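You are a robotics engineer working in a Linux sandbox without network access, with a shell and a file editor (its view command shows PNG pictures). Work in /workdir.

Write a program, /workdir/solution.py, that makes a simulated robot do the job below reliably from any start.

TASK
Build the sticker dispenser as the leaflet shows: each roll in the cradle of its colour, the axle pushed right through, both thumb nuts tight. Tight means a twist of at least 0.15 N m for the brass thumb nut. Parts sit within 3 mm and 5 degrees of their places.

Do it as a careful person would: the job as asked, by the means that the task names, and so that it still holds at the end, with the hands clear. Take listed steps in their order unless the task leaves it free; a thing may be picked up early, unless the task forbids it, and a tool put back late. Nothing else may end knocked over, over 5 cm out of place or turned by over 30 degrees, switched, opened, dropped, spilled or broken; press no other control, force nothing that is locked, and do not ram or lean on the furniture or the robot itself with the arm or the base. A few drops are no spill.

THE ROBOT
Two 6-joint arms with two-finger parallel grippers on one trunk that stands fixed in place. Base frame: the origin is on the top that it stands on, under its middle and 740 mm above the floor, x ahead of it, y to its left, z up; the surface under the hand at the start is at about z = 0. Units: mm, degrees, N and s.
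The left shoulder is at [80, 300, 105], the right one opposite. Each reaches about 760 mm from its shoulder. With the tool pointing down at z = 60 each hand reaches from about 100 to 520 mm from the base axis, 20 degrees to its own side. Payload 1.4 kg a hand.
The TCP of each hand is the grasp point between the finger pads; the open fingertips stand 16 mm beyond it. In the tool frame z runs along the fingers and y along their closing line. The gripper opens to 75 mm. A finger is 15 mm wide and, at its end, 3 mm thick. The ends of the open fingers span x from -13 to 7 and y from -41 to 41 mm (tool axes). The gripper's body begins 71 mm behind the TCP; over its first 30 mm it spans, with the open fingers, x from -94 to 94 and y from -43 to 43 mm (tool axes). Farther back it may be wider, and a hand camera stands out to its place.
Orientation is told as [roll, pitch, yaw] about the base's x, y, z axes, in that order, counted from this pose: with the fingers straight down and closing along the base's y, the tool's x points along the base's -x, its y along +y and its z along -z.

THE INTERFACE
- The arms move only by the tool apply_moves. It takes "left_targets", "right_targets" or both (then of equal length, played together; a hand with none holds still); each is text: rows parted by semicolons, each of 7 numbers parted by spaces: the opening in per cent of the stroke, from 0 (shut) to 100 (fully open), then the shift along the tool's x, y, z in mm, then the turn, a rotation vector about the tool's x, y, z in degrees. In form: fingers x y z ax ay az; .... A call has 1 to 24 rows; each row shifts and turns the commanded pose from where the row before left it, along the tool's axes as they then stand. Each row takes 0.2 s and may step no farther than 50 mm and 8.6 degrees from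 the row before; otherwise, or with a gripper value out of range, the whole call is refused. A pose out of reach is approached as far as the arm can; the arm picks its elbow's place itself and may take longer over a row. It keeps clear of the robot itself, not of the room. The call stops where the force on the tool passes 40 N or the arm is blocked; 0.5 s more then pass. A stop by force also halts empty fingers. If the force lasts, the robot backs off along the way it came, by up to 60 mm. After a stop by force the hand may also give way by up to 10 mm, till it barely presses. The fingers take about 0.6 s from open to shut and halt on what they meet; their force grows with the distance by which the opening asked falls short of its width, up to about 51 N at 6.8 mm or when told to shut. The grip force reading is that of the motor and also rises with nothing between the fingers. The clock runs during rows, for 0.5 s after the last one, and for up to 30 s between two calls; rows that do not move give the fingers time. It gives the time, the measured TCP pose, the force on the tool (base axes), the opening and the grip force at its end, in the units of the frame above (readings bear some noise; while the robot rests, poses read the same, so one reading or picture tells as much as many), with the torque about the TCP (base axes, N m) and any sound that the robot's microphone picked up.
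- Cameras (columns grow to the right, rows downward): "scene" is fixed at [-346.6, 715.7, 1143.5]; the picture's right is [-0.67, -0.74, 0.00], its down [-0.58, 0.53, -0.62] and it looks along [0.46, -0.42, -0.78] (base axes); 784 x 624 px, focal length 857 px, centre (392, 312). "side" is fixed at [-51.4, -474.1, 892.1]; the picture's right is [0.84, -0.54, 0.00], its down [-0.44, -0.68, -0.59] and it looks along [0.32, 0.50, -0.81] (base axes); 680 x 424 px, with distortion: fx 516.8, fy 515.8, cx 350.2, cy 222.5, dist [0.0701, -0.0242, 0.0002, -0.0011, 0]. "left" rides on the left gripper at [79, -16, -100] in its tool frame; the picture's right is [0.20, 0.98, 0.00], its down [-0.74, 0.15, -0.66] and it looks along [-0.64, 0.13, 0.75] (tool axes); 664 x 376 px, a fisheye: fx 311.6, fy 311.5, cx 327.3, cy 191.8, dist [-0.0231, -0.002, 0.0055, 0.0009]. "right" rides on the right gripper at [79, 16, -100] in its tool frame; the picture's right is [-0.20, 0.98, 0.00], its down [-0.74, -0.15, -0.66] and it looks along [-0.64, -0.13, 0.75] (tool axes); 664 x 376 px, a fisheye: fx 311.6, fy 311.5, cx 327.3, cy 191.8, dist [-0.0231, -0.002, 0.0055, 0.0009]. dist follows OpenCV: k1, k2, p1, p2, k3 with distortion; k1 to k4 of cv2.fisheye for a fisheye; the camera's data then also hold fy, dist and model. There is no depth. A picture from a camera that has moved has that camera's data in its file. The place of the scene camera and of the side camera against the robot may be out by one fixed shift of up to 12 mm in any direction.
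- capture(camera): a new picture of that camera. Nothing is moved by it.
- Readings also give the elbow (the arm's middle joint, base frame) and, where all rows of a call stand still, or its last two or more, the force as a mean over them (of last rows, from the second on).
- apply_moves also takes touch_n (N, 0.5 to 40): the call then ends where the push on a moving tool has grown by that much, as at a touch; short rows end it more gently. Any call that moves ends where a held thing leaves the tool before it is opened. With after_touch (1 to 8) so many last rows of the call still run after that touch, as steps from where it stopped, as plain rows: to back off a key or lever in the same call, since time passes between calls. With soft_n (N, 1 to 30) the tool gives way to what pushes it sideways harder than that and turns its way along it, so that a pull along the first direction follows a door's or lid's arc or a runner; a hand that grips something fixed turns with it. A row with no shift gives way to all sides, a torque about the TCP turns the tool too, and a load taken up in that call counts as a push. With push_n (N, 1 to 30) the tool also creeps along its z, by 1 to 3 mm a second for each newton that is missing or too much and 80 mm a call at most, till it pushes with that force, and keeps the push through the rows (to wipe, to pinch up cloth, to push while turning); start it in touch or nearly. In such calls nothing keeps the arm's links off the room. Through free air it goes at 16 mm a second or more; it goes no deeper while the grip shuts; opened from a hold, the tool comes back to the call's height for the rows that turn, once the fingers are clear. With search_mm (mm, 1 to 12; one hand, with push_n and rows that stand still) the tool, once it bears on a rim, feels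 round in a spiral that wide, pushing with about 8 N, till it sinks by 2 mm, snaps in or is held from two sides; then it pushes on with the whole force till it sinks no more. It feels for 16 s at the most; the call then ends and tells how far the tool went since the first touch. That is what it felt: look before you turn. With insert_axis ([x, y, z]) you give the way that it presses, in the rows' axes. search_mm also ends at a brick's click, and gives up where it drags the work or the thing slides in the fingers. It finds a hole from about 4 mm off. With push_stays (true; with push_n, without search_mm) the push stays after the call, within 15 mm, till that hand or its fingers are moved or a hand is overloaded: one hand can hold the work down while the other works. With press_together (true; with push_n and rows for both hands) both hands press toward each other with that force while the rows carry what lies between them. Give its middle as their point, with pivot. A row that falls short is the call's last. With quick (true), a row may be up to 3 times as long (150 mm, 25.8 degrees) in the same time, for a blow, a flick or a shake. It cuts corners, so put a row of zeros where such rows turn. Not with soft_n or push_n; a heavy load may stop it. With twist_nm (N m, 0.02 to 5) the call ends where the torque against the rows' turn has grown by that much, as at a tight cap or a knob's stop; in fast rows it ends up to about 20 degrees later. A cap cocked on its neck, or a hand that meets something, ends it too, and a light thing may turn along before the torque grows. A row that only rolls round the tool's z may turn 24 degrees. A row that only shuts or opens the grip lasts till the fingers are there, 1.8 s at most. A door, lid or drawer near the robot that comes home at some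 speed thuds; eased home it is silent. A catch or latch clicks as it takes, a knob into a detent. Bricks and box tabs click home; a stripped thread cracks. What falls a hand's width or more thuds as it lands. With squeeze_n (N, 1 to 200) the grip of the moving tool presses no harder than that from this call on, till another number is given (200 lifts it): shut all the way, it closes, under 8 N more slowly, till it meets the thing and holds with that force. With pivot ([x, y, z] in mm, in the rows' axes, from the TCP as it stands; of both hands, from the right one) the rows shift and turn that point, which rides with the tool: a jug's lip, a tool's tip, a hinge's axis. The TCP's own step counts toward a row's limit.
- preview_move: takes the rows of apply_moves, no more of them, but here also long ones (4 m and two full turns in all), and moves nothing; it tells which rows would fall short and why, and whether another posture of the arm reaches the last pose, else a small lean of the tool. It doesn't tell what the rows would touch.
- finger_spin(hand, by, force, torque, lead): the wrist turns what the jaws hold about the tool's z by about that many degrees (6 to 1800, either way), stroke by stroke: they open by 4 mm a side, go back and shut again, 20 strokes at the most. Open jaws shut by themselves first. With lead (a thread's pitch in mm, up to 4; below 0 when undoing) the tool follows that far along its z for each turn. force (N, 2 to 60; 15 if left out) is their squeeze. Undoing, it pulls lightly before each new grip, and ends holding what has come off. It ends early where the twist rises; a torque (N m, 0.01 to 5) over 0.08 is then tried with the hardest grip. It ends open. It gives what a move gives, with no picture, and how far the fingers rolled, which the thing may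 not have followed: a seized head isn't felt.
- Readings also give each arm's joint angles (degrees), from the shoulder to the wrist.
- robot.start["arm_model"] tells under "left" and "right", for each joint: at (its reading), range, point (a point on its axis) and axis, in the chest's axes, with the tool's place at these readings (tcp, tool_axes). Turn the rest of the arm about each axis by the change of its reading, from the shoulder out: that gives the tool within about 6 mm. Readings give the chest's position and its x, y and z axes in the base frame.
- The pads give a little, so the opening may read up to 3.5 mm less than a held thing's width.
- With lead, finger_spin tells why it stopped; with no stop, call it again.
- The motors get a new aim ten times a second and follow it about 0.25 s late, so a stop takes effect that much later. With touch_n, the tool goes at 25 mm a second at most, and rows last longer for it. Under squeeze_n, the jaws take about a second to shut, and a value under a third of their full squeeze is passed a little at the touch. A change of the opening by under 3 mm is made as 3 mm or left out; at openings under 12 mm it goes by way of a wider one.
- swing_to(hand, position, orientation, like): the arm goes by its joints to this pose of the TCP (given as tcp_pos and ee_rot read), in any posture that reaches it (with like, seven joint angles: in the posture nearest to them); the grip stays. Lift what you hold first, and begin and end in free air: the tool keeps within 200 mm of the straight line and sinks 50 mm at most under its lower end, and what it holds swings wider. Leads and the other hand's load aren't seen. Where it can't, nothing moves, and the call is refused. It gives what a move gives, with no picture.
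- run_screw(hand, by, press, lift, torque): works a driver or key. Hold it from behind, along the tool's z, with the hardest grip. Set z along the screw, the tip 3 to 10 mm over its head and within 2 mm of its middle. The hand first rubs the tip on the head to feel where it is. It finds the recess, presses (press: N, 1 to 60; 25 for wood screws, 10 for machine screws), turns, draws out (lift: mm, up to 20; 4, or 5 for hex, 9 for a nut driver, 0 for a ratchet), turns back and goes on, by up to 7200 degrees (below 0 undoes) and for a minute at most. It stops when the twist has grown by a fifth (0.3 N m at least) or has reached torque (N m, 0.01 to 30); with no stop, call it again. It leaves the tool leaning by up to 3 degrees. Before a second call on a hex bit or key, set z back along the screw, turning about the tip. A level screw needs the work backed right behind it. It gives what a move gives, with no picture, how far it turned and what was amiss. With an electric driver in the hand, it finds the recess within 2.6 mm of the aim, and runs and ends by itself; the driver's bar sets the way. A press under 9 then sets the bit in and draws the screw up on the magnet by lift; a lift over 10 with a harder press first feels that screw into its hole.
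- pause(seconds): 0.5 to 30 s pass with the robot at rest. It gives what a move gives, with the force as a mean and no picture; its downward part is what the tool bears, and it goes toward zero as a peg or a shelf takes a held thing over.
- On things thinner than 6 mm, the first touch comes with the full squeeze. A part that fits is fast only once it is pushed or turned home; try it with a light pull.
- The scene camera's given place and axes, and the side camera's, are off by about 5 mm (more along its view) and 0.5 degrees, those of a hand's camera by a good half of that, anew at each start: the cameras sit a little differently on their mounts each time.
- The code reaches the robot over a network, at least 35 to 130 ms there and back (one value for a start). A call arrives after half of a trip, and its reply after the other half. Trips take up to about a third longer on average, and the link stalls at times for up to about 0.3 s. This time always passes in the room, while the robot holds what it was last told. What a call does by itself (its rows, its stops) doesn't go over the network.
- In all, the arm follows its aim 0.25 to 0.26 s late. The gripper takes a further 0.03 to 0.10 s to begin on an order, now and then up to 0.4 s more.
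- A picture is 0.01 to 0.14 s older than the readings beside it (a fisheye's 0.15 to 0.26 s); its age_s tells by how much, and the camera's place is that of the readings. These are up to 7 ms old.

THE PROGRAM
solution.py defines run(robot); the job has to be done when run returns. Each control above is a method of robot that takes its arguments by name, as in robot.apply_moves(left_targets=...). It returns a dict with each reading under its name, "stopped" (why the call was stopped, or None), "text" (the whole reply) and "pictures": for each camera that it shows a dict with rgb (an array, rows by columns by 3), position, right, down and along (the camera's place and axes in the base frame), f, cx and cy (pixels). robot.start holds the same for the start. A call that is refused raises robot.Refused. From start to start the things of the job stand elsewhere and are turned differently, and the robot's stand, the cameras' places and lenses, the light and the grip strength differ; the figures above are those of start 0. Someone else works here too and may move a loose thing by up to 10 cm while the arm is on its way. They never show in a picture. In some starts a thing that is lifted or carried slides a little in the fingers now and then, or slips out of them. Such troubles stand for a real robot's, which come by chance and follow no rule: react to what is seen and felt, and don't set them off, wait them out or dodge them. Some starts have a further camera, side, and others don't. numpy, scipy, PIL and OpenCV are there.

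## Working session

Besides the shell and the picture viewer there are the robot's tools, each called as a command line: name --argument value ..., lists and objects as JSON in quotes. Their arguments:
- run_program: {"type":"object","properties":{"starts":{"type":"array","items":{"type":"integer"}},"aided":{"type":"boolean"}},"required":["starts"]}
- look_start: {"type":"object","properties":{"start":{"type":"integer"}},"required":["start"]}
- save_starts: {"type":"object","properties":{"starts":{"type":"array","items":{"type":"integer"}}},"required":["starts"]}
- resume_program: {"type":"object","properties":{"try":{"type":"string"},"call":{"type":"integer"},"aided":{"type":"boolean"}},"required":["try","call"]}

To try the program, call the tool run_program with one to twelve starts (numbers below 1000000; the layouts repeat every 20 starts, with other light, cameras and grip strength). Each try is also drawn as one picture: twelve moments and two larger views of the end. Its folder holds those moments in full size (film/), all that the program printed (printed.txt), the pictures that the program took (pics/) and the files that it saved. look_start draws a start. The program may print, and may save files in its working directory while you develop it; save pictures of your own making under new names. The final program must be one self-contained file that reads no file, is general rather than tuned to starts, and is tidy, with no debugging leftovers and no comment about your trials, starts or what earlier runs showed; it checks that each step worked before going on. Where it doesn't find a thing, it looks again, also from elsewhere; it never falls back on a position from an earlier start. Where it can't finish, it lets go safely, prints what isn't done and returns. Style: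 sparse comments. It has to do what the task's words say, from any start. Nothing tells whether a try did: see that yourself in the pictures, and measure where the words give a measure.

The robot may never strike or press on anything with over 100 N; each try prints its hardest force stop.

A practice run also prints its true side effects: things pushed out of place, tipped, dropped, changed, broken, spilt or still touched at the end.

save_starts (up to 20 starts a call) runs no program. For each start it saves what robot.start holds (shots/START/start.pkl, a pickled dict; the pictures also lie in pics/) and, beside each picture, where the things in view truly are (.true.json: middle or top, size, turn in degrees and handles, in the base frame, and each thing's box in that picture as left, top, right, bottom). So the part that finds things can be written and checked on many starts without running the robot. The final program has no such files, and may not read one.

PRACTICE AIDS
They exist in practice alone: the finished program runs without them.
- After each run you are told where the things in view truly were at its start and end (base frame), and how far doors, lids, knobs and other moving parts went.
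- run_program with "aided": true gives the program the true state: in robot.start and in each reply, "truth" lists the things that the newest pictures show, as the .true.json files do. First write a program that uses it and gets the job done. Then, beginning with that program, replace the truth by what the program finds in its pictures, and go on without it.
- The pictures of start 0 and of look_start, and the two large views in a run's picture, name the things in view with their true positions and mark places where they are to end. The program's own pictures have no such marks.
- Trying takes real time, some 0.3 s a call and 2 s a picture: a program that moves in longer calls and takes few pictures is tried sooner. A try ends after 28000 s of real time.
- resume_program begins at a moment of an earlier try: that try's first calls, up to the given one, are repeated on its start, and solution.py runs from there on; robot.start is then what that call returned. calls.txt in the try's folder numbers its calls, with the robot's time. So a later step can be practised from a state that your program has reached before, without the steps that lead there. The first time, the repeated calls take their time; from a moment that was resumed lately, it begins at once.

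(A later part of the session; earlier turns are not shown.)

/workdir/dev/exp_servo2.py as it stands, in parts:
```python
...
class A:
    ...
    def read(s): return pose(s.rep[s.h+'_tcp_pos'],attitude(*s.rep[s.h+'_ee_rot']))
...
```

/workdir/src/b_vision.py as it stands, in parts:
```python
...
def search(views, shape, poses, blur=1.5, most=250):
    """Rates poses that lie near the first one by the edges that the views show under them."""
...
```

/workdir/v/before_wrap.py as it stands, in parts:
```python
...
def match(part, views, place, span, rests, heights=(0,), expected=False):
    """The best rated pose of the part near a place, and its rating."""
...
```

run_program --starts '[151,152,153,155,156,157,158,159,161,180,168,174]'

```text
start 151: the program ran to its end; ended at 1482 s after 864 calls; force stops 0; side effects: none; picture: runs/040_start151/film.png
truly, at the start (base frame, mm): divider plate middle [390.0, 440.0, 36.0], turned 0.0 degrees; divider plate middle [390.0, 401.0, 36.0], turned 0.0 degrees; divider plate middle [390.0, 362.0, 36.0], turned 0.0 degrees; divider plate middle [390.0, 323.0, 36.0], turned 0.0 degrees; divider plate middle [390.0, 284.0, 36.0], turned 0.0 degrees; divider plate middle [390.0, 245.0, 36.0], turned 0.0 degrees; divider plate middle [390.0, 206.0, 36.0], turned 0.0 degrees; purple sticker roll middle [425.0, -270.0, 40.0], turned -90.0 degrees; yellow sticker roll middle [315.0, -185.0, 40.0], turned -90.0 degrees; green sticker roll middle [483.0, -330.0, 40.0], turned -39.0 degrees; blue sticker roll middle [407.0, -142.0, 40.0], turned -9.0 degrees; red sticker roll middle [343.0, -380.0, 40.0], turned -52.0 degrees; orange sticker roll middle [361.0, -298.0, 40.0], turned 163.0 degrees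; steel axle middle [460.0, 30.0, 28.0], turned -90.0 degrees; peel bar middle [250.0, 325.0, 27.0], turned -90.0 degrees; brass thumb nut middle [230.0, -230.0, 18.0], turned -90.0 degrees
truly, at the end (base frame, mm): divider plate middle [331.0, 129.0, 46.0], turned 0.0 degrees; divider plate middle [330.0, 96.0, 46.0], turned 0.0 degrees; divider plate middle [330.0, 63.0, 46.0], turned 0.0 degrees; divider plate middle [330.0, 30.0, 46.0], turned 0.0 degrees; divider plate middle [330.0, -3.0, 46.0], turned 0.0 degrees; divider plate middle [329.0, -36.0, 46.0], turned -1.0 degrees; divider plate middle [329.0, -68.0, 46.0], turned 0.0 degrees; purple sticker roll middle [330.0, 114.0, 58.0], turned 90.0 degrees; yellow sticker roll middle [331.0, 81.0, 58.0], turned -90.0 degrees; green sticker roll middle [330.0, 47.0, 58.0], turned 90.0 degrees; blue sticker roll middle [329.0, 14.0, 58.0], turned 89.0 degrees; red sticker roll middle [329.0, -20.0, 58.0], turned 90.0 degrees; orange sticker roll middle [329.0, -52.0, 58.0], turned -90.0 degrees; steel axle middle [330.0, 31.0, 57.0], turned -91.0 degrees; peel bar middle [267.0, 32.0, 40.0], turned 90.0 degrees; brass thumb nut middle [268.0, 145.0, 49.0], turned -75.0 degrees

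start 152: the program ran to its end; ended at 1487 s after 872 calls; force stops 0; side effects: none; picture: runs/040_start152/film.png
truly, at the start (base frame, mm): divider plate middle [390.0, 590.0, 36.0], turned 0.0 degrees; divider plate middle [390.0, 551.0, 36.0], turned 0.0 degrees; divider plate middle [390.0, 512.0, 36.0], turned 0.0 degrees; divider plate middle [390.0, 473.0, 36.0], turned 0.0 degrees; divider plate middle [390.0, 434.0, 36.0], turned 0.0 degrees; divider plate middle [390.0, 395.0, 36.0], turned 0.0 degrees; divider plate middle [390.0, 356.0, 36.0], turned 0.0 degrees; purple sticker roll middle [425.0, -120.0, 40.0], turned -90.0 degrees; yellow sticker roll middle [315.0, -35.0, 40.0], turned -90.0 degrees; green sticker roll middle [425.0, -205.0, 40.0], turned -90.0 degrees; blue sticker roll middle [453.0, 28.0, 40.0], turned 88.0 degrees; red sticker roll middle [350.0, -235.0, 40.0], turned 30.0 degrees; orange sticker roll middle [272.0, -124.0, 40.0], turned 167.0 degrees; steel axle middle [460.0, 180.0, 28.0], turned -90.0 degrees; peel bar middle [250.0, 475.0, 27.0], turned -90.0 degrees; brass thumb nut middle [230.0, -80.0, 18.0], turned -90.0 degrees
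truly, at the end (base frame, mm): divider plate middle [330.0, 279.0, 46.0], turned 0.0 degrees; divider plate middle [330.0, 246.0, 46.0], turned 0.0 degrees; divider plate middle [330.0, 214.0, 46.0], turned 0.0 degrees; divider plate middle [330.0, 180.0, 46.0], turned 0.0 degrees; divider plate middle [330.0, 148.0, 46.0], turned 0.0 degrees; divider plate middle [330.0, 115.0, 46.0], turned 0.0 degrees; divider plate middle [330.0, 82.0, 46.0], turned 0.0 degrees; purple sticker roll middle [329.0, 264.0, 58.0], turned -91.0 degrees; yellow sticker roll middle [329.0, 230.0, 58.0], turned -90.0 degrees; green sticker roll middle [329.0, 198.0, 58.0], turned -90.0 degrees; blue sticker roll middle [329.0, 165.0, 58.0], turned 90.0 degrees; red sticker roll middle [330.0, 133.0, 58.0], turned 90.0 degrees; orange sticker roll middle [329.0, 98.0, 58.0], turned 90.0 degrees; steel axle middle [330.0, 181.0, 57.0], turned -90.0 degrees; peel bar middle [267.0, 182.0, 40.0], turned 90.0 degrees; brass thumb nut middle [268.0, 67.0, 49.0], turned -105.0 degrees

start 153: the program ran to its end; ended at 1512 s after 840 calls; force stops 0; side effects: none; picture: runs/040_start153/film.png
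truly, at the start (base frame, mm): divider plate middle [340.0, 540.0, 36.0], turned 0.0 degrees; divider plate middle [340.0, 501.0, 36.0], turned 0.0 degrees; divider plate middle [340.0, 462.0, 36.0], turned 0.0 degrees; divider plate middle [340.0, 423.0, 36.0], turned 0.0 degrees; divider plate middle [340.0, 384.0, 36.0], turned 0.0 degrees; divider plate middle [340.0, 345.0, 36.0], turned 0.0 degrees; divider plate middle [340.0, 306.0, 36.0], turned 0.0 degrees; purple sticker roll middle [382.0, -210.0, 40.0], turned 81.0 degrees; yellow sticker roll middle [265.0, -85.0, 40.0], turned -90.0 degrees; green sticker roll middle [342.0, -294.0, 40.0], turned -149.0 degrees; blue sticker roll middle [381.0, -39.0, 40.0], turned -93.0 degrees; red sticker roll middle [246.0, -295.0, 40.0], turned -41.0 degrees; orange sticker roll middle [262.0, -149.0, 40.0], turned -109.0 degrees; steel axle middle [410.0, 130.0, 28.0], turned -90.0 degrees; peel bar middle [200.0, 425.0, 27.0], turned -90.0 degrees; brass thumb nut middle [180.0, -130.0, 18.0], turned -90.0 degrees
truly, at the end (base frame, mm): divider plate middle [280.0, 229.0, 46.0], turned 0.0 degrees; divider plate middle [280.0, 196.0, 46.0], turned 0.0 degrees; divider plate middle [280.0, 163.0, 46.0], turned 0.0 degrees; divider plate middle [280.0, 130.0, 46.0], turned 0.0 degrees; divider plate middle [280.0, 97.0, 46.0], turned 0.0 degrees; divider plate middle [280.0, 64.0, 46.0], turned 0.0 degrees; divider plate middle [279.0, 31.0, 46.0], turned 0.0 degrees; purple sticker roll middle [279.0, 214.0, 58.0], turned 90.0 degrees; yellow sticker roll middle [280.0, 181.0, 58.0], turned -90.0 degrees; green sticker roll middle [279.0, 148.0, 58.0], turned -90.0 degrees; blue sticker roll middle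 [280.0, 115.0, 58.0], turned -90.0 degrees; red sticker roll middle [280.0, 82.0, 58.0], turned 90.0 degrees; orange sticker roll middle [279.0, 48.0, 58.0], turned -90.0 degrees; steel axle middle [279.0, 129.0, 57.0], turned -90.0 degrees; peel bar middle [217.0, 131.0, 40.0], turned 90.0 degrees; brass thumb nut middle [218.0, 244.0, 49.0], turned 148.0 degrees

start 155: the program ran to its end; ended at 1457 s after 856 calls; force stops 0; side effects: none; picture: runs/040_start155/film.png
truly, at the start (base frame, mm): divider plate middle [340.0, 440.0, 36.0], turned 0.0 degrees; divider plate middle [340.0, 401.0, 36.0], turned 0.0 degrees; divider plate middle [340.0, 362.0, 36.0], turned 0.0 degrees; divider plate middle [340.0, 323.0, 36.0], turned 0.0 degrees; divider plate middle [340.0, 284.0, 36.0], turned 0.0 degrees; divider plate middle [340.0, 245.0, 36.0], turned 0.0 degrees; divider plate middle [340.0, 206.0, 36.0], turned 0.0 degrees; purple sticker roll middle [396.0, -245.0, 40.0], turned -90.0 degrees; yellow sticker roll middle [265.0, -185.0, 40.0], turned -90.0 degrees; green sticker roll middle [338.0, -376.0, 40.0], turned 6.0 degrees; blue sticker roll middle [369.0, -133.0, 40.0], turned -75.0 degrees; red sticker roll middle [262.0, -375.0, 40.0], turned 137.0 degrees; orange sticker roll middle [283.0, -305.0, 40.0], turned -136.0 degrees; steel axle middle [410.0, 30.0, 28.0], turned -90.0 degrees; peel bar middle [200.0, 325.0, 27.0], turned -90.0 degrees; brass thumb nut middle [125.0, -227.0, 6.0], turned 174.0 degrees
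truly, at the end (base frame, mm): divider plate middle [280.0, 129.0, 46.0], turned 0.0 degrees; divider plate middle [280.0, 96.0, 46.0], turned 0.0 degrees; divider plate middle [280.0, 63.0, 46.0], turned 0.0 degrees; divider plate middle [280.0, 30.0, 46.0], turned 0.0 degrees; divider plate middle [280.0, -2.0, 46.0], turned 0.0 degrees; divider plate middle [280.0, -35.0, 46.0], turned 0.0 degrees; divider plate middle [280.0, -69.0, 46.0], turned 0.0 degrees; purple sticker roll middle [280.0, 114.0, 58.0], turned -90.0 degrees; yellow sticker roll middle [280.0, 81.0, 58.0], turned -91.0 degrees; green sticker roll middle [280.0, 48.0, 58.0], turned 90.0 degrees; blue sticker roll middle [279.0, 15.0, 58.0], turned -90.0 degrees; red sticker roll middle [280.0, -18.0, 58.0], turned -90.0 degrees; orange sticker roll middle [279.0, -53.0, 58.0], turned -90.0 degrees; steel axle middle [280.0, 30.0, 57.0], turned -90.0 degrees; peel bar middle [217.0, 31.0, 40.0], turned -90.0 degrees; brass thumb nut middle [218.0, -83.0, 49.0], turned -119.0 degrees

start 156: the program ran to its end; ended at 1574 s after 886 calls; force stops 0; side effects: none; picture: runs/040_start156/film.png
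truly, at the start (base frame, mm): divider plate middle [390.0, 340.0, 36.0], turned 0.0 degrees; divider plate middle [390.0, 301.0, 36.0], turned 0.0 degrees; divider plate middle [390.0, 262.0, 36.0], turned 0.0 degrees; divider plate middle [390.0, 223.0, 36.0], turned 0.0 degrees; divider plate middle [390.0, 184.0, 36.0], turned 0.0 degrees; divider plate middle [390.0, 145.0, 36.0], turned 0.0 degrees; divider plate middle [390.0, 106.0, 36.0], turned 0.0 degrees; purple sticker roll middle [446.0, -399.0, 40.0], turned -126.0 degrees; yellow sticker roll middle [313.0, -267.0, 40.0], turned -77.0 degrees; green sticker roll middle [425.0, -455.0, 40.0], turned -90.0 degrees; blue sticker roll middle [412.0, -259.0, 40.0], turned -81.0 degrees; red sticker roll middle [360.0, -488.0, 40.0], turned 159.0 degrees; orange sticker roll middle [344.0, -412.0, 40.0], turned -6.0 degrees; steel axle middle [460.0, -70.0, 28.0], turned -90.0 degrees; peel bar middle [250.0, 225.0, 27.0], turned -90.0 degrees; brass thumb nut middle [230.0, -330.0, 18.0], turned -90.0 degrees
truly, at the end (base frame, mm): divider plate middle [330.0, 29.0, 46.0], turned 0.0 degrees; divider plate middle [330.0, -4.0, 46.0], turned 0.0 degrees; divider plate middle [330.0, -37.0, 46.0], turned 0.0 degrees; divider plate middle [330.0, -70.0, 46.0], turned 0.0 degrees; divider plate middle [329.0, -103.0, 46.0], turned 0.0 degrees; divider plate middle [330.0, -136.0, 46.0], turned 0.0 degrees; divider plate middle [330.0, -169.0, 46.0], turned 0.0 degrees; purple sticker roll middle [330.0, 14.0, 58.0], turned -90.0 degrees; yellow sticker roll middle [330.0, -20.0, 58.0], turned -90.0 degrees; green sticker roll middle [329.0, -53.0, 58.0], turned 90.0 degrees; blue sticker roll middle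 [330.0, -85.0, 58.0], turned -89.0 degrees; red sticker roll middle [329.0, -119.0, 58.0], turned -90.0 degrees; orange sticker roll middle [329.0, -151.0, 58.0], turned 90.0 degrees; steel axle middle [331.0, -71.0, 57.0], turned -90.0 degrees; peel bar middle [267.0, -70.0, 40.0], turned -90.0 degrees; brass thumb nut middle [267.0, -183.0, 49.0], turned -20.0 degrees

start 157: the program ran to its end; ended at 1654 s after 933 calls; force stops 0; side effects: none; picture: runs/040_start157/film.png
truly, at the start (base frame, mm): divider plate middle [390.0, 440.0, 36.0], turned 0.0 degrees; divider plate middle [390.0, 401.0, 36.0], turned 0.0 degrees; divider plate middle [390.0, 362.0, 36.0], turned 0.0 degrees; divider plate middle [390.0, 323.0, 36.0], turned 0.0 degrees; divider plate middle [390.0, 284.0, 36.0], turned 0.0 degrees; divider plate middle [390.0, 245.0, 36.0], turned 0.0 degrees; divider plate middle [390.0, 206.0, 36.0], turned 0.0 degrees; purple sticker roll middle [425.0, -270.0, 40.0], turned -90.0 degrees; yellow sticker roll middle [344.0, -147.0, 40.0], turned -100.0 degrees; green sticker roll middle [472.0, -331.0, 40.0], turned -160.0 degrees; blue sticker roll middle [483.0, -174.0, 40.0], turned -179.0 degrees; red sticker roll middle [250.0, -381.0, 40.0], turned 49.0 degrees; orange sticker roll middle [329.0, -297.0, 40.0], turned 45.0 degrees; steel axle middle [460.0, 30.0, 28.0], turned -90.0 degrees; peel bar middle [250.0, 325.0, 27.0], turned -90.0 degrees; brass thumb nut middle [230.0, -230.0, 18.0], turned -90.0 degrees
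truly, at the end (base frame, mm): divider plate middle [331.0, 129.0, 46.0], turned 0.0 degrees; divider plate middle [330.0, 96.0, 46.0], turned 0.0 degrees; divider plate middle [330.0, 63.0, 46.0], turned 0.0 degrees; divider plate middle [330.0, 30.0, 46.0], turned 0.0 degrees; divider plate middle [329.0, -2.0, 46.0], turned 0.0 degrees; divider plate middle [329.0, -36.0, 46.0], turned 0.0 degrees; divider plate middle [329.0, -68.0, 46.0], turned 0.0 degrees; purple sticker roll middle [329.0, 114.0, 58.0], turned -90.0 degrees; yellow sticker roll middle [329.0, 81.0, 58.0], turned -90.0 degrees; green sticker roll middle [330.0, 47.0, 58.0], turned -91.0 degrees; blue sticker roll middle [331.0, 14.0, 58.0], turned -90.0 degrees; red sticker roll middle [329.0, -18.0, 58.0], turned 90.0 degrees; orange sticker roll middle [329.0, -53.0, 58.0], turned 90.0 degrees; steel axle middle [329.0, 31.0, 57.0], turned -91.0 degrees; peel bar middle [267.0, 31.0, 40.0], turned 90.0 degrees; brass thumb nut middle [268.0, 145.0, 49.0], turned -43.0 degrees

start 158: the program ran to its end; ended at 1469 s after 840 calls; force stops 0; side effects: none; picture: runs/040_start158/film.png
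truly, at the start (base frame, mm): divider plate middle [390.0, 390.0, 36.0], turned 0.0 degrees; divider plate middle [390.0, 351.0, 36.0], turned 0.0 degrees; divider plate middle [390.0, 312.0, 36.0], turned 0.0 degrees; divider plate middle [390.0, 273.0, 36.0], turned 0.0 degrees; divider plate middle [390.0, 234.0, 36.0], turned 0.0 degrees; divider plate middle [390.0, 195.0, 36.0], turned 0.0 degrees; divider plate middle [390.0, 156.0, 36.0], turned 0.0 degrees; purple sticker roll middle [473.0, -319.0, 40.0], turned -149.0 degrees; yellow sticker roll middle [361.0, -240.0, 40.0], turned -14.0 degrees; green sticker roll middle [437.0, -379.0, 40.0], turned -57.0 degrees; blue sticker roll middle [426.0, -208.0, 40.0], turned -52.0 degrees; red sticker roll middle [257.0, -385.0, 40.0], turned -106.0 degrees; orange sticker roll middle [322.0, -349.0, 40.0], turned -177.0 degrees; steel axle middle [460.0, -20.0, 28.0], turned -90.0 degrees; peel bar middle [250.0, 275.0, 27.0], turned -90.0 degrees; brass thumb nut middle [230.0, -280.0, 18.0], turned -90.0 degrees
truly, at the end (base frame, mm): divider plate middle [330.0, 79.0, 46.0], turned -1.0 degrees; divider plate middle [329.0, 46.0, 46.0], turned -1.0 degrees; divider plate middle [329.0, 13.0, 46.0], turned -1.0 degrees; divider plate middle [329.0, -20.0, 46.0], turned -1.0 degrees; divider plate middle [329.0, -53.0, 46.0], turned -1.0 degrees; divider plate middle [328.0, -86.0, 46.0], turned -1.0 degrees; divider plate middle [328.0, -119.0, 46.0], turned -1.0 degrees; purple sticker roll middle [329.0, 64.0, 58.0], turned -91.0 degrees; yellow sticker roll middle [329.0, 31.0, 58.0], turned 89.0 degrees; green sticker roll middle [329.0, -2.0, 58.0], turned 90.0 degrees; blue sticker roll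 middle [329.0, -37.0, 58.0], turned 91.0 degrees; red sticker roll middle [328.0, -68.0, 58.0], turned 90.0 degrees; orange sticker roll middle [329.0, -100.0, 58.0], turned -90.0 degrees; steel axle middle [329.0, -20.0, 57.0], turned -91.0 degrees; peel bar middle [267.0, -18.0, 40.0], turned -90.0 degrees; brass thumb nut middle [268.0, 95.0, 49.0], turned -80.0 degrees

start 159: the program ran to its end; ended at 1574 s after 917 calls; force stops 0; side effects: none; picture: runs/040_start159/film.png
truly, at the start (base frame, mm): divider plate middle [390.0, 490.0, 36.0], turned 0.0 degrees; divider plate middle [390.0, 451.0, 36.0], turned 0.0 degrees; divider plate middle [390.0, 412.0, 36.0], turned 0.0 degrees; divider plate middle [390.0, 373.0, 36.0], turned 0.0 degrees; divider plate middle [390.0, 334.0, 36.0], turned 0.0 degrees; divider plate middle [390.0, 295.0, 36.0], turned 0.0 degrees; divider plate middle [390.0, 256.0, 36.0], turned 0.0 degrees; purple sticker roll middle [392.0, -254.0, 40.0], turned 119.0 degrees; yellow sticker roll middle [315.0, -99.0, 40.0], turned 166.0 degrees; green sticker roll middle [481.0, -313.0, 40.0], turned -45.0 degrees; blue sticker roll middle [465.0, -111.0, 40.0], turned -162.0 degrees; red sticker roll middle [301.0, -347.0, 40.0], turned 63.0 degrees; orange sticker roll middle [315.0, -220.0, 40.0], turned -90.0 degrees; steel axle middle [460.0, 80.0, 28.0], turned -90.0 degrees; peel bar middle [250.0, 375.0, 27.0], turned -90.0 degrees; brass thumb nut middle [230.0, -180.0, 18.0], turned -90.0 degrees
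truly, at the end (base frame, mm): divider plate middle [331.0, 179.0, 46.0], turned 0.0 degrees; divider plate middle [330.0, 146.0, 46.0], turned 0.0 degrees; divider plate middle [330.0, 113.0, 46.0], turned 0.0 degrees; divider plate middle [330.0, 80.0, 46.0], turned 0.0 degrees; divider plate middle [330.0, 47.0, 46.0], turned 0.0 degrees; divider plate middle [330.0, 14.0, 46.0], turned 0.0 degrees; divider plate middle [330.0, -19.0, 46.0], turned 0.0 degrees; purple sticker roll middle [331.0, 165.0, 58.0], turned -90.0 degrees; yellow sticker roll middle [330.0, 131.0, 58.0], turned 90.0 degrees; green sticker roll middle [330.0, 98.0, 58.0], turned 91.0 degrees; blue sticker roll middle [331.0, 64.0, 58.0], turned -90.0 degrees; red sticker roll middle [331.0, 31.0, 58.0], turned 90.0 degrees; orange sticker roll middle [330.0, -2.0, 58.0], turned -90.0 degrees; steel axle middle [330.0, 79.0, 57.0], turned -90.0 degrees; peel bar middle [267.0, 82.0, 40.0], turned 90.0 degrees; brass thumb nut middle [268.0, -33.0, 49.0], turned -108.0 degrees

start 161: the program ran to its end; ended at 1830 s after 1066 calls; force stops 0; side effects: none; picture: runs/040_start161/film.png
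truly, at the start (base frame, mm): divider plate middle [390.0, 490.0, 36.0], turned 0.0 degrees; divider plate middle [390.0, 451.0, 36.0], turned 0.0 degrees; divider plate middle [390.0, 412.0, 36.0], turned 0.0 degrees; divider plate middle [390.0, 373.0, 36.0], turned 0.0 degrees; divider plate middle [390.0, 334.0, 36.0], turned 0.0 degrees; divider plate middle [390.0, 295.0, 36.0], turned 0.0 degrees; divider plate middle [390.0, 256.0, 36.0], turned 0.0 degrees; purple sticker roll middle [482.0, -213.0, 40.0], turned -4.0 degrees; yellow sticker roll middle [315.0, -135.0, 40.0], turned -90.0 degrees; green sticker roll middle [474.0, -317.0, 40.0], turned -177.0 degrees; blue sticker roll middle [366.0, -76.0, 40.0], turned 85.0 degrees; red sticker roll middle [315.0, -305.0, 40.0], turned -90.0 degrees; orange sticker roll middle [322.0, -250.0, 40.0], turned -122.0 degrees; steel axle middle [460.0, 80.0, 28.0], turned -90.0 degrees; peel bar middle [250.0, 375.0, 27.0], turned -90.0 degrees; brass thumb nut middle [230.0, -180.0, 18.0], turned -90.0 degrees
truly, at the end (base frame, mm): divider plate middle [331.0, 179.0, 46.0], turned 0.0 degrees; divider plate middle [330.0, 146.0, 46.0], turned 0.0 degrees; divider plate middle [330.0, 113.0, 46.0], turned 0.0 degrees; divider plate middle [330.0, 80.0, 46.0], turned 0.0 degrees; divider plate middle [330.0, 48.0, 46.0], turned 0.0 degrees; divider plate middle [329.0, 14.0, 46.0], turned 0.0 degrees; divider plate middle [329.0, -19.0, 46.0], turned 0.0 degrees; purple sticker roll middle [329.0, 162.0, 58.0], turned 89.0 degrees; yellow sticker roll middle [330.0, 131.0, 58.0], turned -90.0 degrees; green sticker roll middle [329.0, 98.0, 58.0], turned -90.0 degrees; blue sticker roll middle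 [331.0, 64.0, 58.0], turned 90.0 degrees; red sticker roll middle [329.0, 30.0, 58.0], turned -90.0 degrees; orange sticker roll middle [329.0, -2.0, 58.0], turned -90.0 degrees; steel axle middle [330.0, 80.0, 57.0], turned -90.0 degrees; peel bar middle [268.0, 81.0, 40.0], turned 90.0 degrees; brass thumb nut middle [268.0, -33.0, 49.0], turned -68.0 degrees

start 180: the program ran to its end; ended at 1720 s after 1032 calls; force stops 0; side effects: none; picture: runs/040_start180/film.png
truly, at the start (base frame, mm): divider plate middle [340.0, 490.0, 36.0], turned 0.0 degrees; divider plate middle [340.0, 451.0, 36.0], turned 0.0 degrees; divider plate middle [340.0, 412.0, 36.0], turned 0.0 degrees; divider plate middle [340.0, 373.0, 36.0], turned 0.0 degrees; divider plate middle [340.0, 334.0, 36.0], turned 0.0 degrees; divider plate middle [340.0, 295.0, 36.0], turned 0.0 degrees; divider plate middle [340.0, 256.0, 36.0], turned 0.0 degrees; purple sticker roll middle [425.0, -251.0, 40.0], turned 125.0 degrees; yellow sticker roll middle [265.0, -135.0, 40.0], turned -90.0 degrees; green sticker roll middle [404.0, -335.0, 40.0], turned -107.0 degrees; blue sticker roll middle [373.0, -80.0, 40.0], turned -58.0 degrees; red sticker roll middle [215.0, -297.0, 40.0], turned 93.0 degrees; orange sticker roll middle [203.0, -204.0, 40.0], turned 23.0 degrees; steel axle middle [410.0, 80.0, 28.0], turned -90.0 degrees; peel bar middle [200.0, 375.0, 27.0], turned -90.0 degrees; brass thumb nut middle [147.0, -176.0, 18.0], turned -84.0 degrees
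truly, at the end (base frame, mm): divider plate middle [280.0, 179.0, 46.0], turned 0.0 degrees; divider plate middle [280.0, 147.0, 46.0], turned 0.0 degrees; divider plate middle [280.0, 113.0, 46.0], turned 0.0 degrees; divider plate middle [280.0, 80.0, 46.0], turned 0.0 degrees; divider plate middle [279.0, 47.0, 46.0], turned 0.0 degrees; divider plate middle [279.0, 14.0, 46.0], turned 0.0 degrees; divider plate middle [279.0, -19.0, 46.0], turned 0.0 degrees; purple sticker roll middle [281.0, 164.0, 58.0], turned -91.0 degrees; yellow sticker roll middle [279.0, 131.0, 58.0], turned -90.0 degrees; green sticker roll middle [280.0, 96.0, 58.0], turned -90.0 degrees; blue sticker roll middle [280.0, 65.0, 58.0], turned 90.0 degrees; red sticker roll middle [280.0, 32.0, 58.0], turned -90.0 degrees; orange sticker roll middle [281.0, -3.0, 58.0], turned 90.0 degrees; steel axle middle [280.0, 80.0, 57.0], turned -90.0 degrees; peel bar middle [217.0, 80.0, 40.0], turned 90.0 degrees; brass thumb nut middle [218.0, 194.0, 49.0], turned 150.0 degrees

start 168: the program ran to its end; ended at 1498 s after 878 calls; force stops 0; side effects: none; picture: runs/040_start168/film.png
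truly, at the start (base frame, mm): divider plate middle [390.0, 590.0, 36.0], turned 0.0 degrees; divider plate middle [390.0, 551.0, 36.0], turned 0.0 degrees; divider plate middle [390.0, 512.0, 36.0], turned 0.0 degrees; divider plate middle [390.0, 473.0, 36.0], turned 0.0 degrees; divider plate middle [390.0, 434.0, 36.0], turned 0.0 degrees; divider plate middle [390.0, 395.0, 36.0], turned 0.0 degrees; divider plate middle [390.0, 356.0, 36.0], turned 0.0 degrees; purple sticker roll middle [464.0, -102.0, 40.0], turned 63.0 degrees; yellow sticker roll middle [353.0, -20.0, 40.0], turned -173.0 degrees; green sticker roll middle [447.0, -167.0, 40.0], turned 57.0 degrees; blue sticker roll middle [481.0, 2.0, 40.0], turned -101.0 degrees; red sticker roll middle [315.0, -205.0, 40.0], turned -90.0 degrees; orange sticker roll middle [315.0, -120.0, 40.0], turned -90.0 degrees; steel axle middle [460.0, 180.0, 28.0], turned -90.0 degrees; peel bar middle [250.0, 475.0, 27.0], turned -90.0 degrees; brass thumb nut middle [230.0, -80.0, 18.0], turned -90.0 degrees
truly, at the end (base frame, mm): divider plate middle [330.0, 280.0, 46.0], turned 0.0 degrees; divider plate middle [330.0, 247.0, 46.0], turned 0.0 degrees; divider plate middle [330.0, 214.0, 46.0], turned 0.0 degrees; divider plate middle [330.0, 180.0, 46.0], turned 0.0 degrees; divider plate middle [330.0, 148.0, 46.0], turned 0.0 degrees; divider plate middle [329.0, 115.0, 46.0], turned 0.0 degrees; divider plate middle [329.0, 82.0, 46.0], turned 0.0 degrees; purple sticker roll middle [329.0, 264.0, 58.0], turned -90.0 degrees; yellow sticker roll middle [330.0, 231.0, 58.0], turned 90.0 degrees; green sticker roll middle [330.0, 196.0, 58.0], turned -90.0 degrees; blue sticker roll middle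 [330.0, 164.0, 58.0], turned -90.0 degrees; red sticker roll middle [329.0, 132.0, 58.0], turned -90.0 degrees; orange sticker roll middle [329.0, 99.0, 58.0], turned -90.0 degrees; steel axle middle [331.0, 181.0, 57.0], turned -90.0 degrees; peel bar middle [267.0, 182.0, 40.0], turned 90.0 degrees; brass thumb nut middle [268.0, 67.0, 49.0], turned -67.0 degrees

start 174: the program ran to its end; ended at 1543 s after 842 calls; force stops 0; side effects: none; picture: runs/040_start174/film.png
truly, at the start (base frame, mm): divider plate middle [390.0, 440.0, 36.0], turned 0.0 degrees; divider plate middle [390.0, 401.0, 36.0], turned 0.0 degrees; divider plate middle [390.0, 362.0, 36.0], turned 0.0 degrees; divider plate middle [390.0, 323.0, 36.0], turned 0.0 degrees; divider plate middle [390.0, 284.0, 36.0], turned 0.0 degrees; divider plate middle [390.0, 245.0, 36.0], turned 0.0 degrees; divider plate middle [390.0, 206.0, 36.0], turned 0.0 degrees; purple sticker roll middle [425.0, -270.0, 40.0], turned -90.0 degrees; yellow sticker roll middle [326.0, -145.0, 40.0], turned -142.0 degrees; green sticker roll middle [434.0, -411.0, 40.0], turned 6.0 degrees; blue sticker roll middle [429.0, -161.0, 40.0], turned 97.0 degrees; red sticker roll middle [326.0, -394.0, 40.0], turned 37.0 degrees; orange sticker roll middle [315.0, -270.0, 40.0], turned -90.0 degrees; steel axle middle [460.0, 30.0, 28.0], turned -90.0 degrees; peel bar middle [250.0, 325.0, 27.0], turned -90.0 degrees; brass thumb nut middle [230.0, -230.0, 18.0], turned -90.0 degrees
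truly, at the end (base frame, mm): divider plate middle [330.0, 129.0, 46.0], turned 0.0 degrees; divider plate middle [329.0, 96.0, 46.0], turned 0.0 degrees; divider plate middle [329.0, 63.0, 46.0], turned 0.0 degrees; divider plate middle [329.0, 30.0, 46.0], turned 0.0 degrees; divider plate middle [329.0, -3.0, 46.0], turned 0.0 degrees; divider plate middle [329.0, -36.0, 46.0], turned 0.0 degrees; divider plate middle [329.0, -69.0, 46.0], turned 0.0 degrees; purple sticker roll middle [329.0, 115.0, 58.0], turned -90.0 degrees; yellow sticker roll middle [331.0, 81.0, 58.0], turned -90.0 degrees; green sticker roll middle [329.0, 48.0, 58.0], turned -91.0 degrees; blue sticker roll middle [329.0, 15.0, 58.0], turned 90.0 degrees; red sticker roll middle [330.0, -19.0, 58.0], turned 90.0 degrees; orange sticker roll middle [329.0, -53.0, 58.0], turned -90.0 degrees; steel axle middle [330.0, 29.0, 57.0], turned -90.0 degrees; peel bar middle [267.0, 32.0, 40.0], turned 90.0 degrees; brass thumb nut middle [268.0, 145.0, 49.0], turned -56.0 degrees
```

```bash
cd /workdir && for d in runs/040_start*; do echo "== $d"; grep -E "Trying again|Stopped|built|Not done|BASE SLID|Traceback" $d/printed.txt | cut -c1-140; grep STRAIN $d/printed.txt | awk '{printf "%s:%s ", $2, $8} END {print ""}'; done
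```

```text
== runs/040_start151
The dispenser is built.
left:0.28 left:0.32 right:0.27 right:0.34 
== runs/040_start152
The dispenser is built.
left:0.27 left:0.40 left:0.28 left:0.30 
== runs/040_start153
The dispenser is built.
left:0.28 left:0.42 left:0.36 left:0.30 
== runs/040_start155
Trying again: the peel bar slipped out.
The dispenser is built.
left:0.27 left:0.34 left:0.29 left:0.33 
== runs/040_start156
Trying again: the thumb nut 1 slid down its stud, so it has to be turned over.
Trying again: the thumb nut 1 slipped out.
The dispenser is built.
left:0.27 left:0.32 right:0.31 right:0.35 
== runs/040_start157
The dispenser is built.
left:0.31 left:0.38 right:0.28 right:0.30 
== runs/040_start158
  BASE SLID (array([ 0.74, -0.46,  0.  ,  0.  ,  0.  ,  0.51]),)
The dispenser is built.
left:0.29 left:0.23 left:0.21 right:0.30 right:0.27 
== runs/040_start159
The dispenser is built.
left:0.33 left:0.34 left:0.31 left:0.38 
== runs/040_start161
The dispenser is built.
left:0.29 left:0.29 left:0.34 left:0.36 
== runs/040_start168
The dispenser is built.
left:0.28 left:0.27 left:0.27 left:0.35 
== runs/040_start174
The dispenser is built.
left:0.30 left:0.30 right:0.38 right:0.34 
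== runs/040_start180
Trying again: the yellow roll slipped out.
Trying again: the thumb nut 2 slid down its stud, so it has to be turned over.
The dispenser is built.
left:0.33 left:0.18 left:0.22 left:0.30 left:0.20 left:0.29 
```

```bash
cd /workdir && ls runs/040_start152; python - <<'E'
import glob,re,numpy as np
f=glob.glob('runs/040_start152/*')
for n in f:
    if n.endswith('.txt') or n.endswith('.json'): print(n, open(n).read()[:200].replace('\n',' | '))
E
grep -E "gauge .* roll" runs/040_start152/printed.txt | tail -6; grep -E "gauge .* roll" runs/040_start158/printed.txt | tail -6;  grep -E "gauge .* roll" runs/038_start144/printed.txt | tail -6; grep -E "gauge .* roll" runs/038_start141/printed.txt | tail -6; grep -E "gauge .* roll" runs/038_start143/printed.txt | tail -6
```

```text
calls.pkl
calls.txt
film
film.png
log.pkl
pics
printed.txt
solution.py
runs/040_start152/calls.txt 1 0.8 s swing_to | 2 0.9 s preview_move | 3 3.4 s apply_moves | 4 4.2 s swing_to | 5 8.8 s apply_moves | 6 8.8 s capture | 7 11.7 s swing_to | 8 15.0 s apply_moves | 9 15.0 s capture | 10 16.3 s swing_to | 11 18.3 s appl
runs/040_start152/printed.txt   [3] travel right [-20. -20.  95.  80.   0.   0.] err [ 0.1 -0.7 -0.6 -0.2  0.1  0.1] |   mount left 0.85 [  78.13  -19.01 -100.18] | [9] pic 1 left kit 0.71/931 [ -23.87 -119.45   -2.65    1.69    2.13 
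  gauge purple roll ok 0.76/89 [-0.7  0.3  0.2 -0.7  0.  -0.7]
  gauge yellow roll ok 0.89/116 [-0.8  0.4  0.7  0.1  0.  -0.1]
  gauge green roll ok 0.81/103 [-1.   1.4  0.8 -0.4  0.   0.1]
  gauge blue roll ok 0.93/121 [-1.1  0.9  0.4  0.9  0.   0.1]
  gauge red roll ok 0.95/115 [ 0.4  1.6  0.5 -1.3  0.  -0.2]
  gauge orange roll ok 0.91/124 [-0.9 -0.2  0.5 -0.   0.   0.1]
  gauge purple roll ok 0.73/97 [-0.3  0.8  0.  -1.1  0.  -0.3]
  gauge yellow roll ok 0.90/120 [-0.4  1.5  0.3 -0.  -0.   0. ]
  gauge green roll ok 0.76/104 [-0.1  1.3  0.3 -0.3 -0.   0.3]
  gauge blue roll ok 0.92/112 [-0.5 -1.2  0.3 -0.3  0.   1.4]
  gauge red roll ok 0.90/110 [-0.6  1.2  0.3 -0.2 -0.  -0.1]
  gauge orange roll ok 0.92/115 [ 0.3  1.3  0.1 -0.4  0.   0. ]
  gauge purple roll ok 0.87/78 [-0.2 -1.3 -0.1 -1.2  0.  -0.5]
  gauge yellow roll ok 0.83/114 [-0.3  1.6  0.3  0.3 -0.  -0.2]
  gauge green roll ok 0.83/114 [ 0.6  0.2  0.   0.1  0.  -0.2]
  gauge blue roll ok 0.92/114 [ 0.6 -0.3  0.3  0.2  0.  -0.1]
  gauge red roll ok 0.89/103 [-0.4  1.3  0.1 -1.6  0.   0.3]
  gauge orange roll ok 0.95/112 [-0.3  1.7  0.1 -0.7  0.  -1.9]
  gauge purple roll ok 0.90/83 [-0.4  0.5  0.3 -0.4  0.  -0. ]
  gauge yellow roll ok 0.90/125 [ 0.2  1.6  0.8  0.   0.  -0.1]
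  gauge green roll ok 0.81/112 [-0.6  0.5  0.8 -0.2  0.   0.1]
  gauge blue roll ok 0.77/78 [-0.2  1.8  0.5  0.2  0.   0.1]
  gauge red roll ok 0.90/53 [-0.4  1.6 -0.1 -1.8 -0.   0.1]
  gauge orange roll ok 0.90/62 [-0.7 -0.   0.1 -0.1  0.   0.6]
  gauge purple roll ok 0.75/99 [-1.   1.7 -0.1 -0.  -0.   0. ]
  gauge yellow roll ok 0.92/116 [ 0.5  1.8  0.4  0.2 -0.   0. ]
  gauge green roll ok 0.85/116 [-0.8  0.1  0.3  0.2 -0.   0.5]
  gauge blue roll ok 0.89/122 [ 0.9  1.3  0.2 -0.2  0.  -0.1]
  gauge red roll ok 0.89/109 [-0.6  1.5  0.4 -0.3  0.   0.2]
  gauge orange roll ok 0.78/90 [-0.9  1.4  0.1 -0.8 -0.  -0.7]
```

```bash
cd /workdir && python - <<'E'
import glob,re,numpy as np
res={}
for f in sorted(glob.glob('runs/03[48]_*/printed.txt')+glob.glob('runs/040_*/printed.txt')):
    last={};pend={}
    for l in open(f):
        m=re.search(r'gauge (\w+) roll ok \S+ \[(.*)\]',l)
        if m:
            v=np.array(m.group(2).split(),float); c=m.group(1)
            if c in pend: res.setdefault(c,[]).append((pend.pop(c),v[1]))
            last[c]=v[1]
        m=re.match(r'PINCH (\w+) roll',l)
        if m: pend[m.group(1)]=last.get(m.group(1))
for c,v in res.items(): print(c,' '.join(f'{a:.1f}>{b:.1f}' for a,b in v))
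a=np.array([b for v in res.values() for _,b in v]); print(len(a),a.mean(),a.std())
E
for d in runs/038_start* runs/040_start*; do echo -n "${d#runs/} "; grep -E "gauge .* roll" $d/printed.txt | tail -6 | sed -E 's/.*\[ *([-0-9.]+) +([-0-9.]+) .*/\2/' | tr '\n' ' '; echo; done
```

```text
orange 2.3>-1.0 3.1>-1.1 2.3>-0.6 3.3>1.2 2.6>0.1 2.7>0.3 2.5>1.7 2.0>-0.3 2.3>-0.6 3.2>-0.2 3.4>-0.9 2.6>-1.3 2.7>0.6 2.0>-0.2 2.8>-0.4 3.2>0.9 2.7>-1.4 3.0>-0.4 3.2>-0.3 2.5>1.4 2.1>-0.5 3.2>0.5 2.5>-0.5 2.2>0.5 1.8>-1.0 1.9>0.9 2.9>-0.5 2.7>0.2 2.2>0.3 2.3>0.0 1.8>-0.6
green 2.0>-0.3 1.9>1.6 1.8>-0.9 2.2>-0.3 1.7>1.7 1.7>1.6 1.8>0.9 2.0>0.7 3.1>0.3 1.9>1.9 1.9>3.1 3.1>-0.6 2.0>1.9 1.9>-0.1 2.0>-0.1 1.6>1.1 1.8>1.4 2.0>-0.3 2.7>1.8 1.7>1.6 1.8>-3.2 -3.2>-0.7 1.9>0.8 1.8>1.2
red 1.6>1.2 1.9>0.7 1.9>0.2 1.9>-0.8 1.9>0.8 1.8>-0.2 -3.2>0.0
038_start138 1.7 1.3 1.1 1.5 0.5 -1.3 
038_start139 0.9 0.2 -0.4 0.8 0.5 0.9 
038_start140 1. 0.4 0.5 1. 1.6 -0.2 
038_start141 0.5 1.6 0.5 1.8 1.6 -0. 
038_start142 0.6 -1. -0.9 -0. 1.6 0.3 
038_start143 1.7 1.8 0.1 1.3 1.5 1.4 
038_start144 -1.3 1.6 0.2 -0.3 1.3 1.7 
038_start145 1.6 1.2 0. 1.5 0.7 1.6 
038_start146 1. 1.1 0.8 1.1 0.8 -0.6 
038_start147 1.2 1.8 0.2 0.5 0.1 -1.3 
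038_start149 1.4 -0.2 0.2 0.6 -0.4 0.4 
038_start150 0.8 1.4 1.2 0.5 -0.5 -0.5 
040_start151 0.9 1. 0.1 0.2 -0.9 -0.5 
040_start152 0.3 0.4 1.4 0.9 1.6 -0.2 
040_start153 1.5 1.7 1.8 1.2 0.8 0.5 
040_start155 1.6 1.4 1.6 1.6 1. -0.5 
040_start156 1.8 0.9 0.6 0.9 -0. 0.9 
040_start157 1. 1.3 0. 0.7 1.6 -0.8 
040_start158 0.8 1.5 1.3 -1.2 1.2 1.3 
040_start159 1.7 1.7 0.8 0.8 0.2 0.2 
040_start161 -0.9 0.8 1.5 0.6 0. 0.9 
040_start168 0.9 1.3 -0.9 -0.2 1. 1.6 
040_start174 1.4 1.4 1.3 1.5 0.4 0.7 
040_start180 1.3 1.6 -0.4 1.3 1.5 -0.3 Traceback (most recent call last):
  File "<stdin>", line 13, in <module>
  File "<stdin>", line 13, in <genexpr>
TypeError: unsupported format string passed to NoneType.__format__
```

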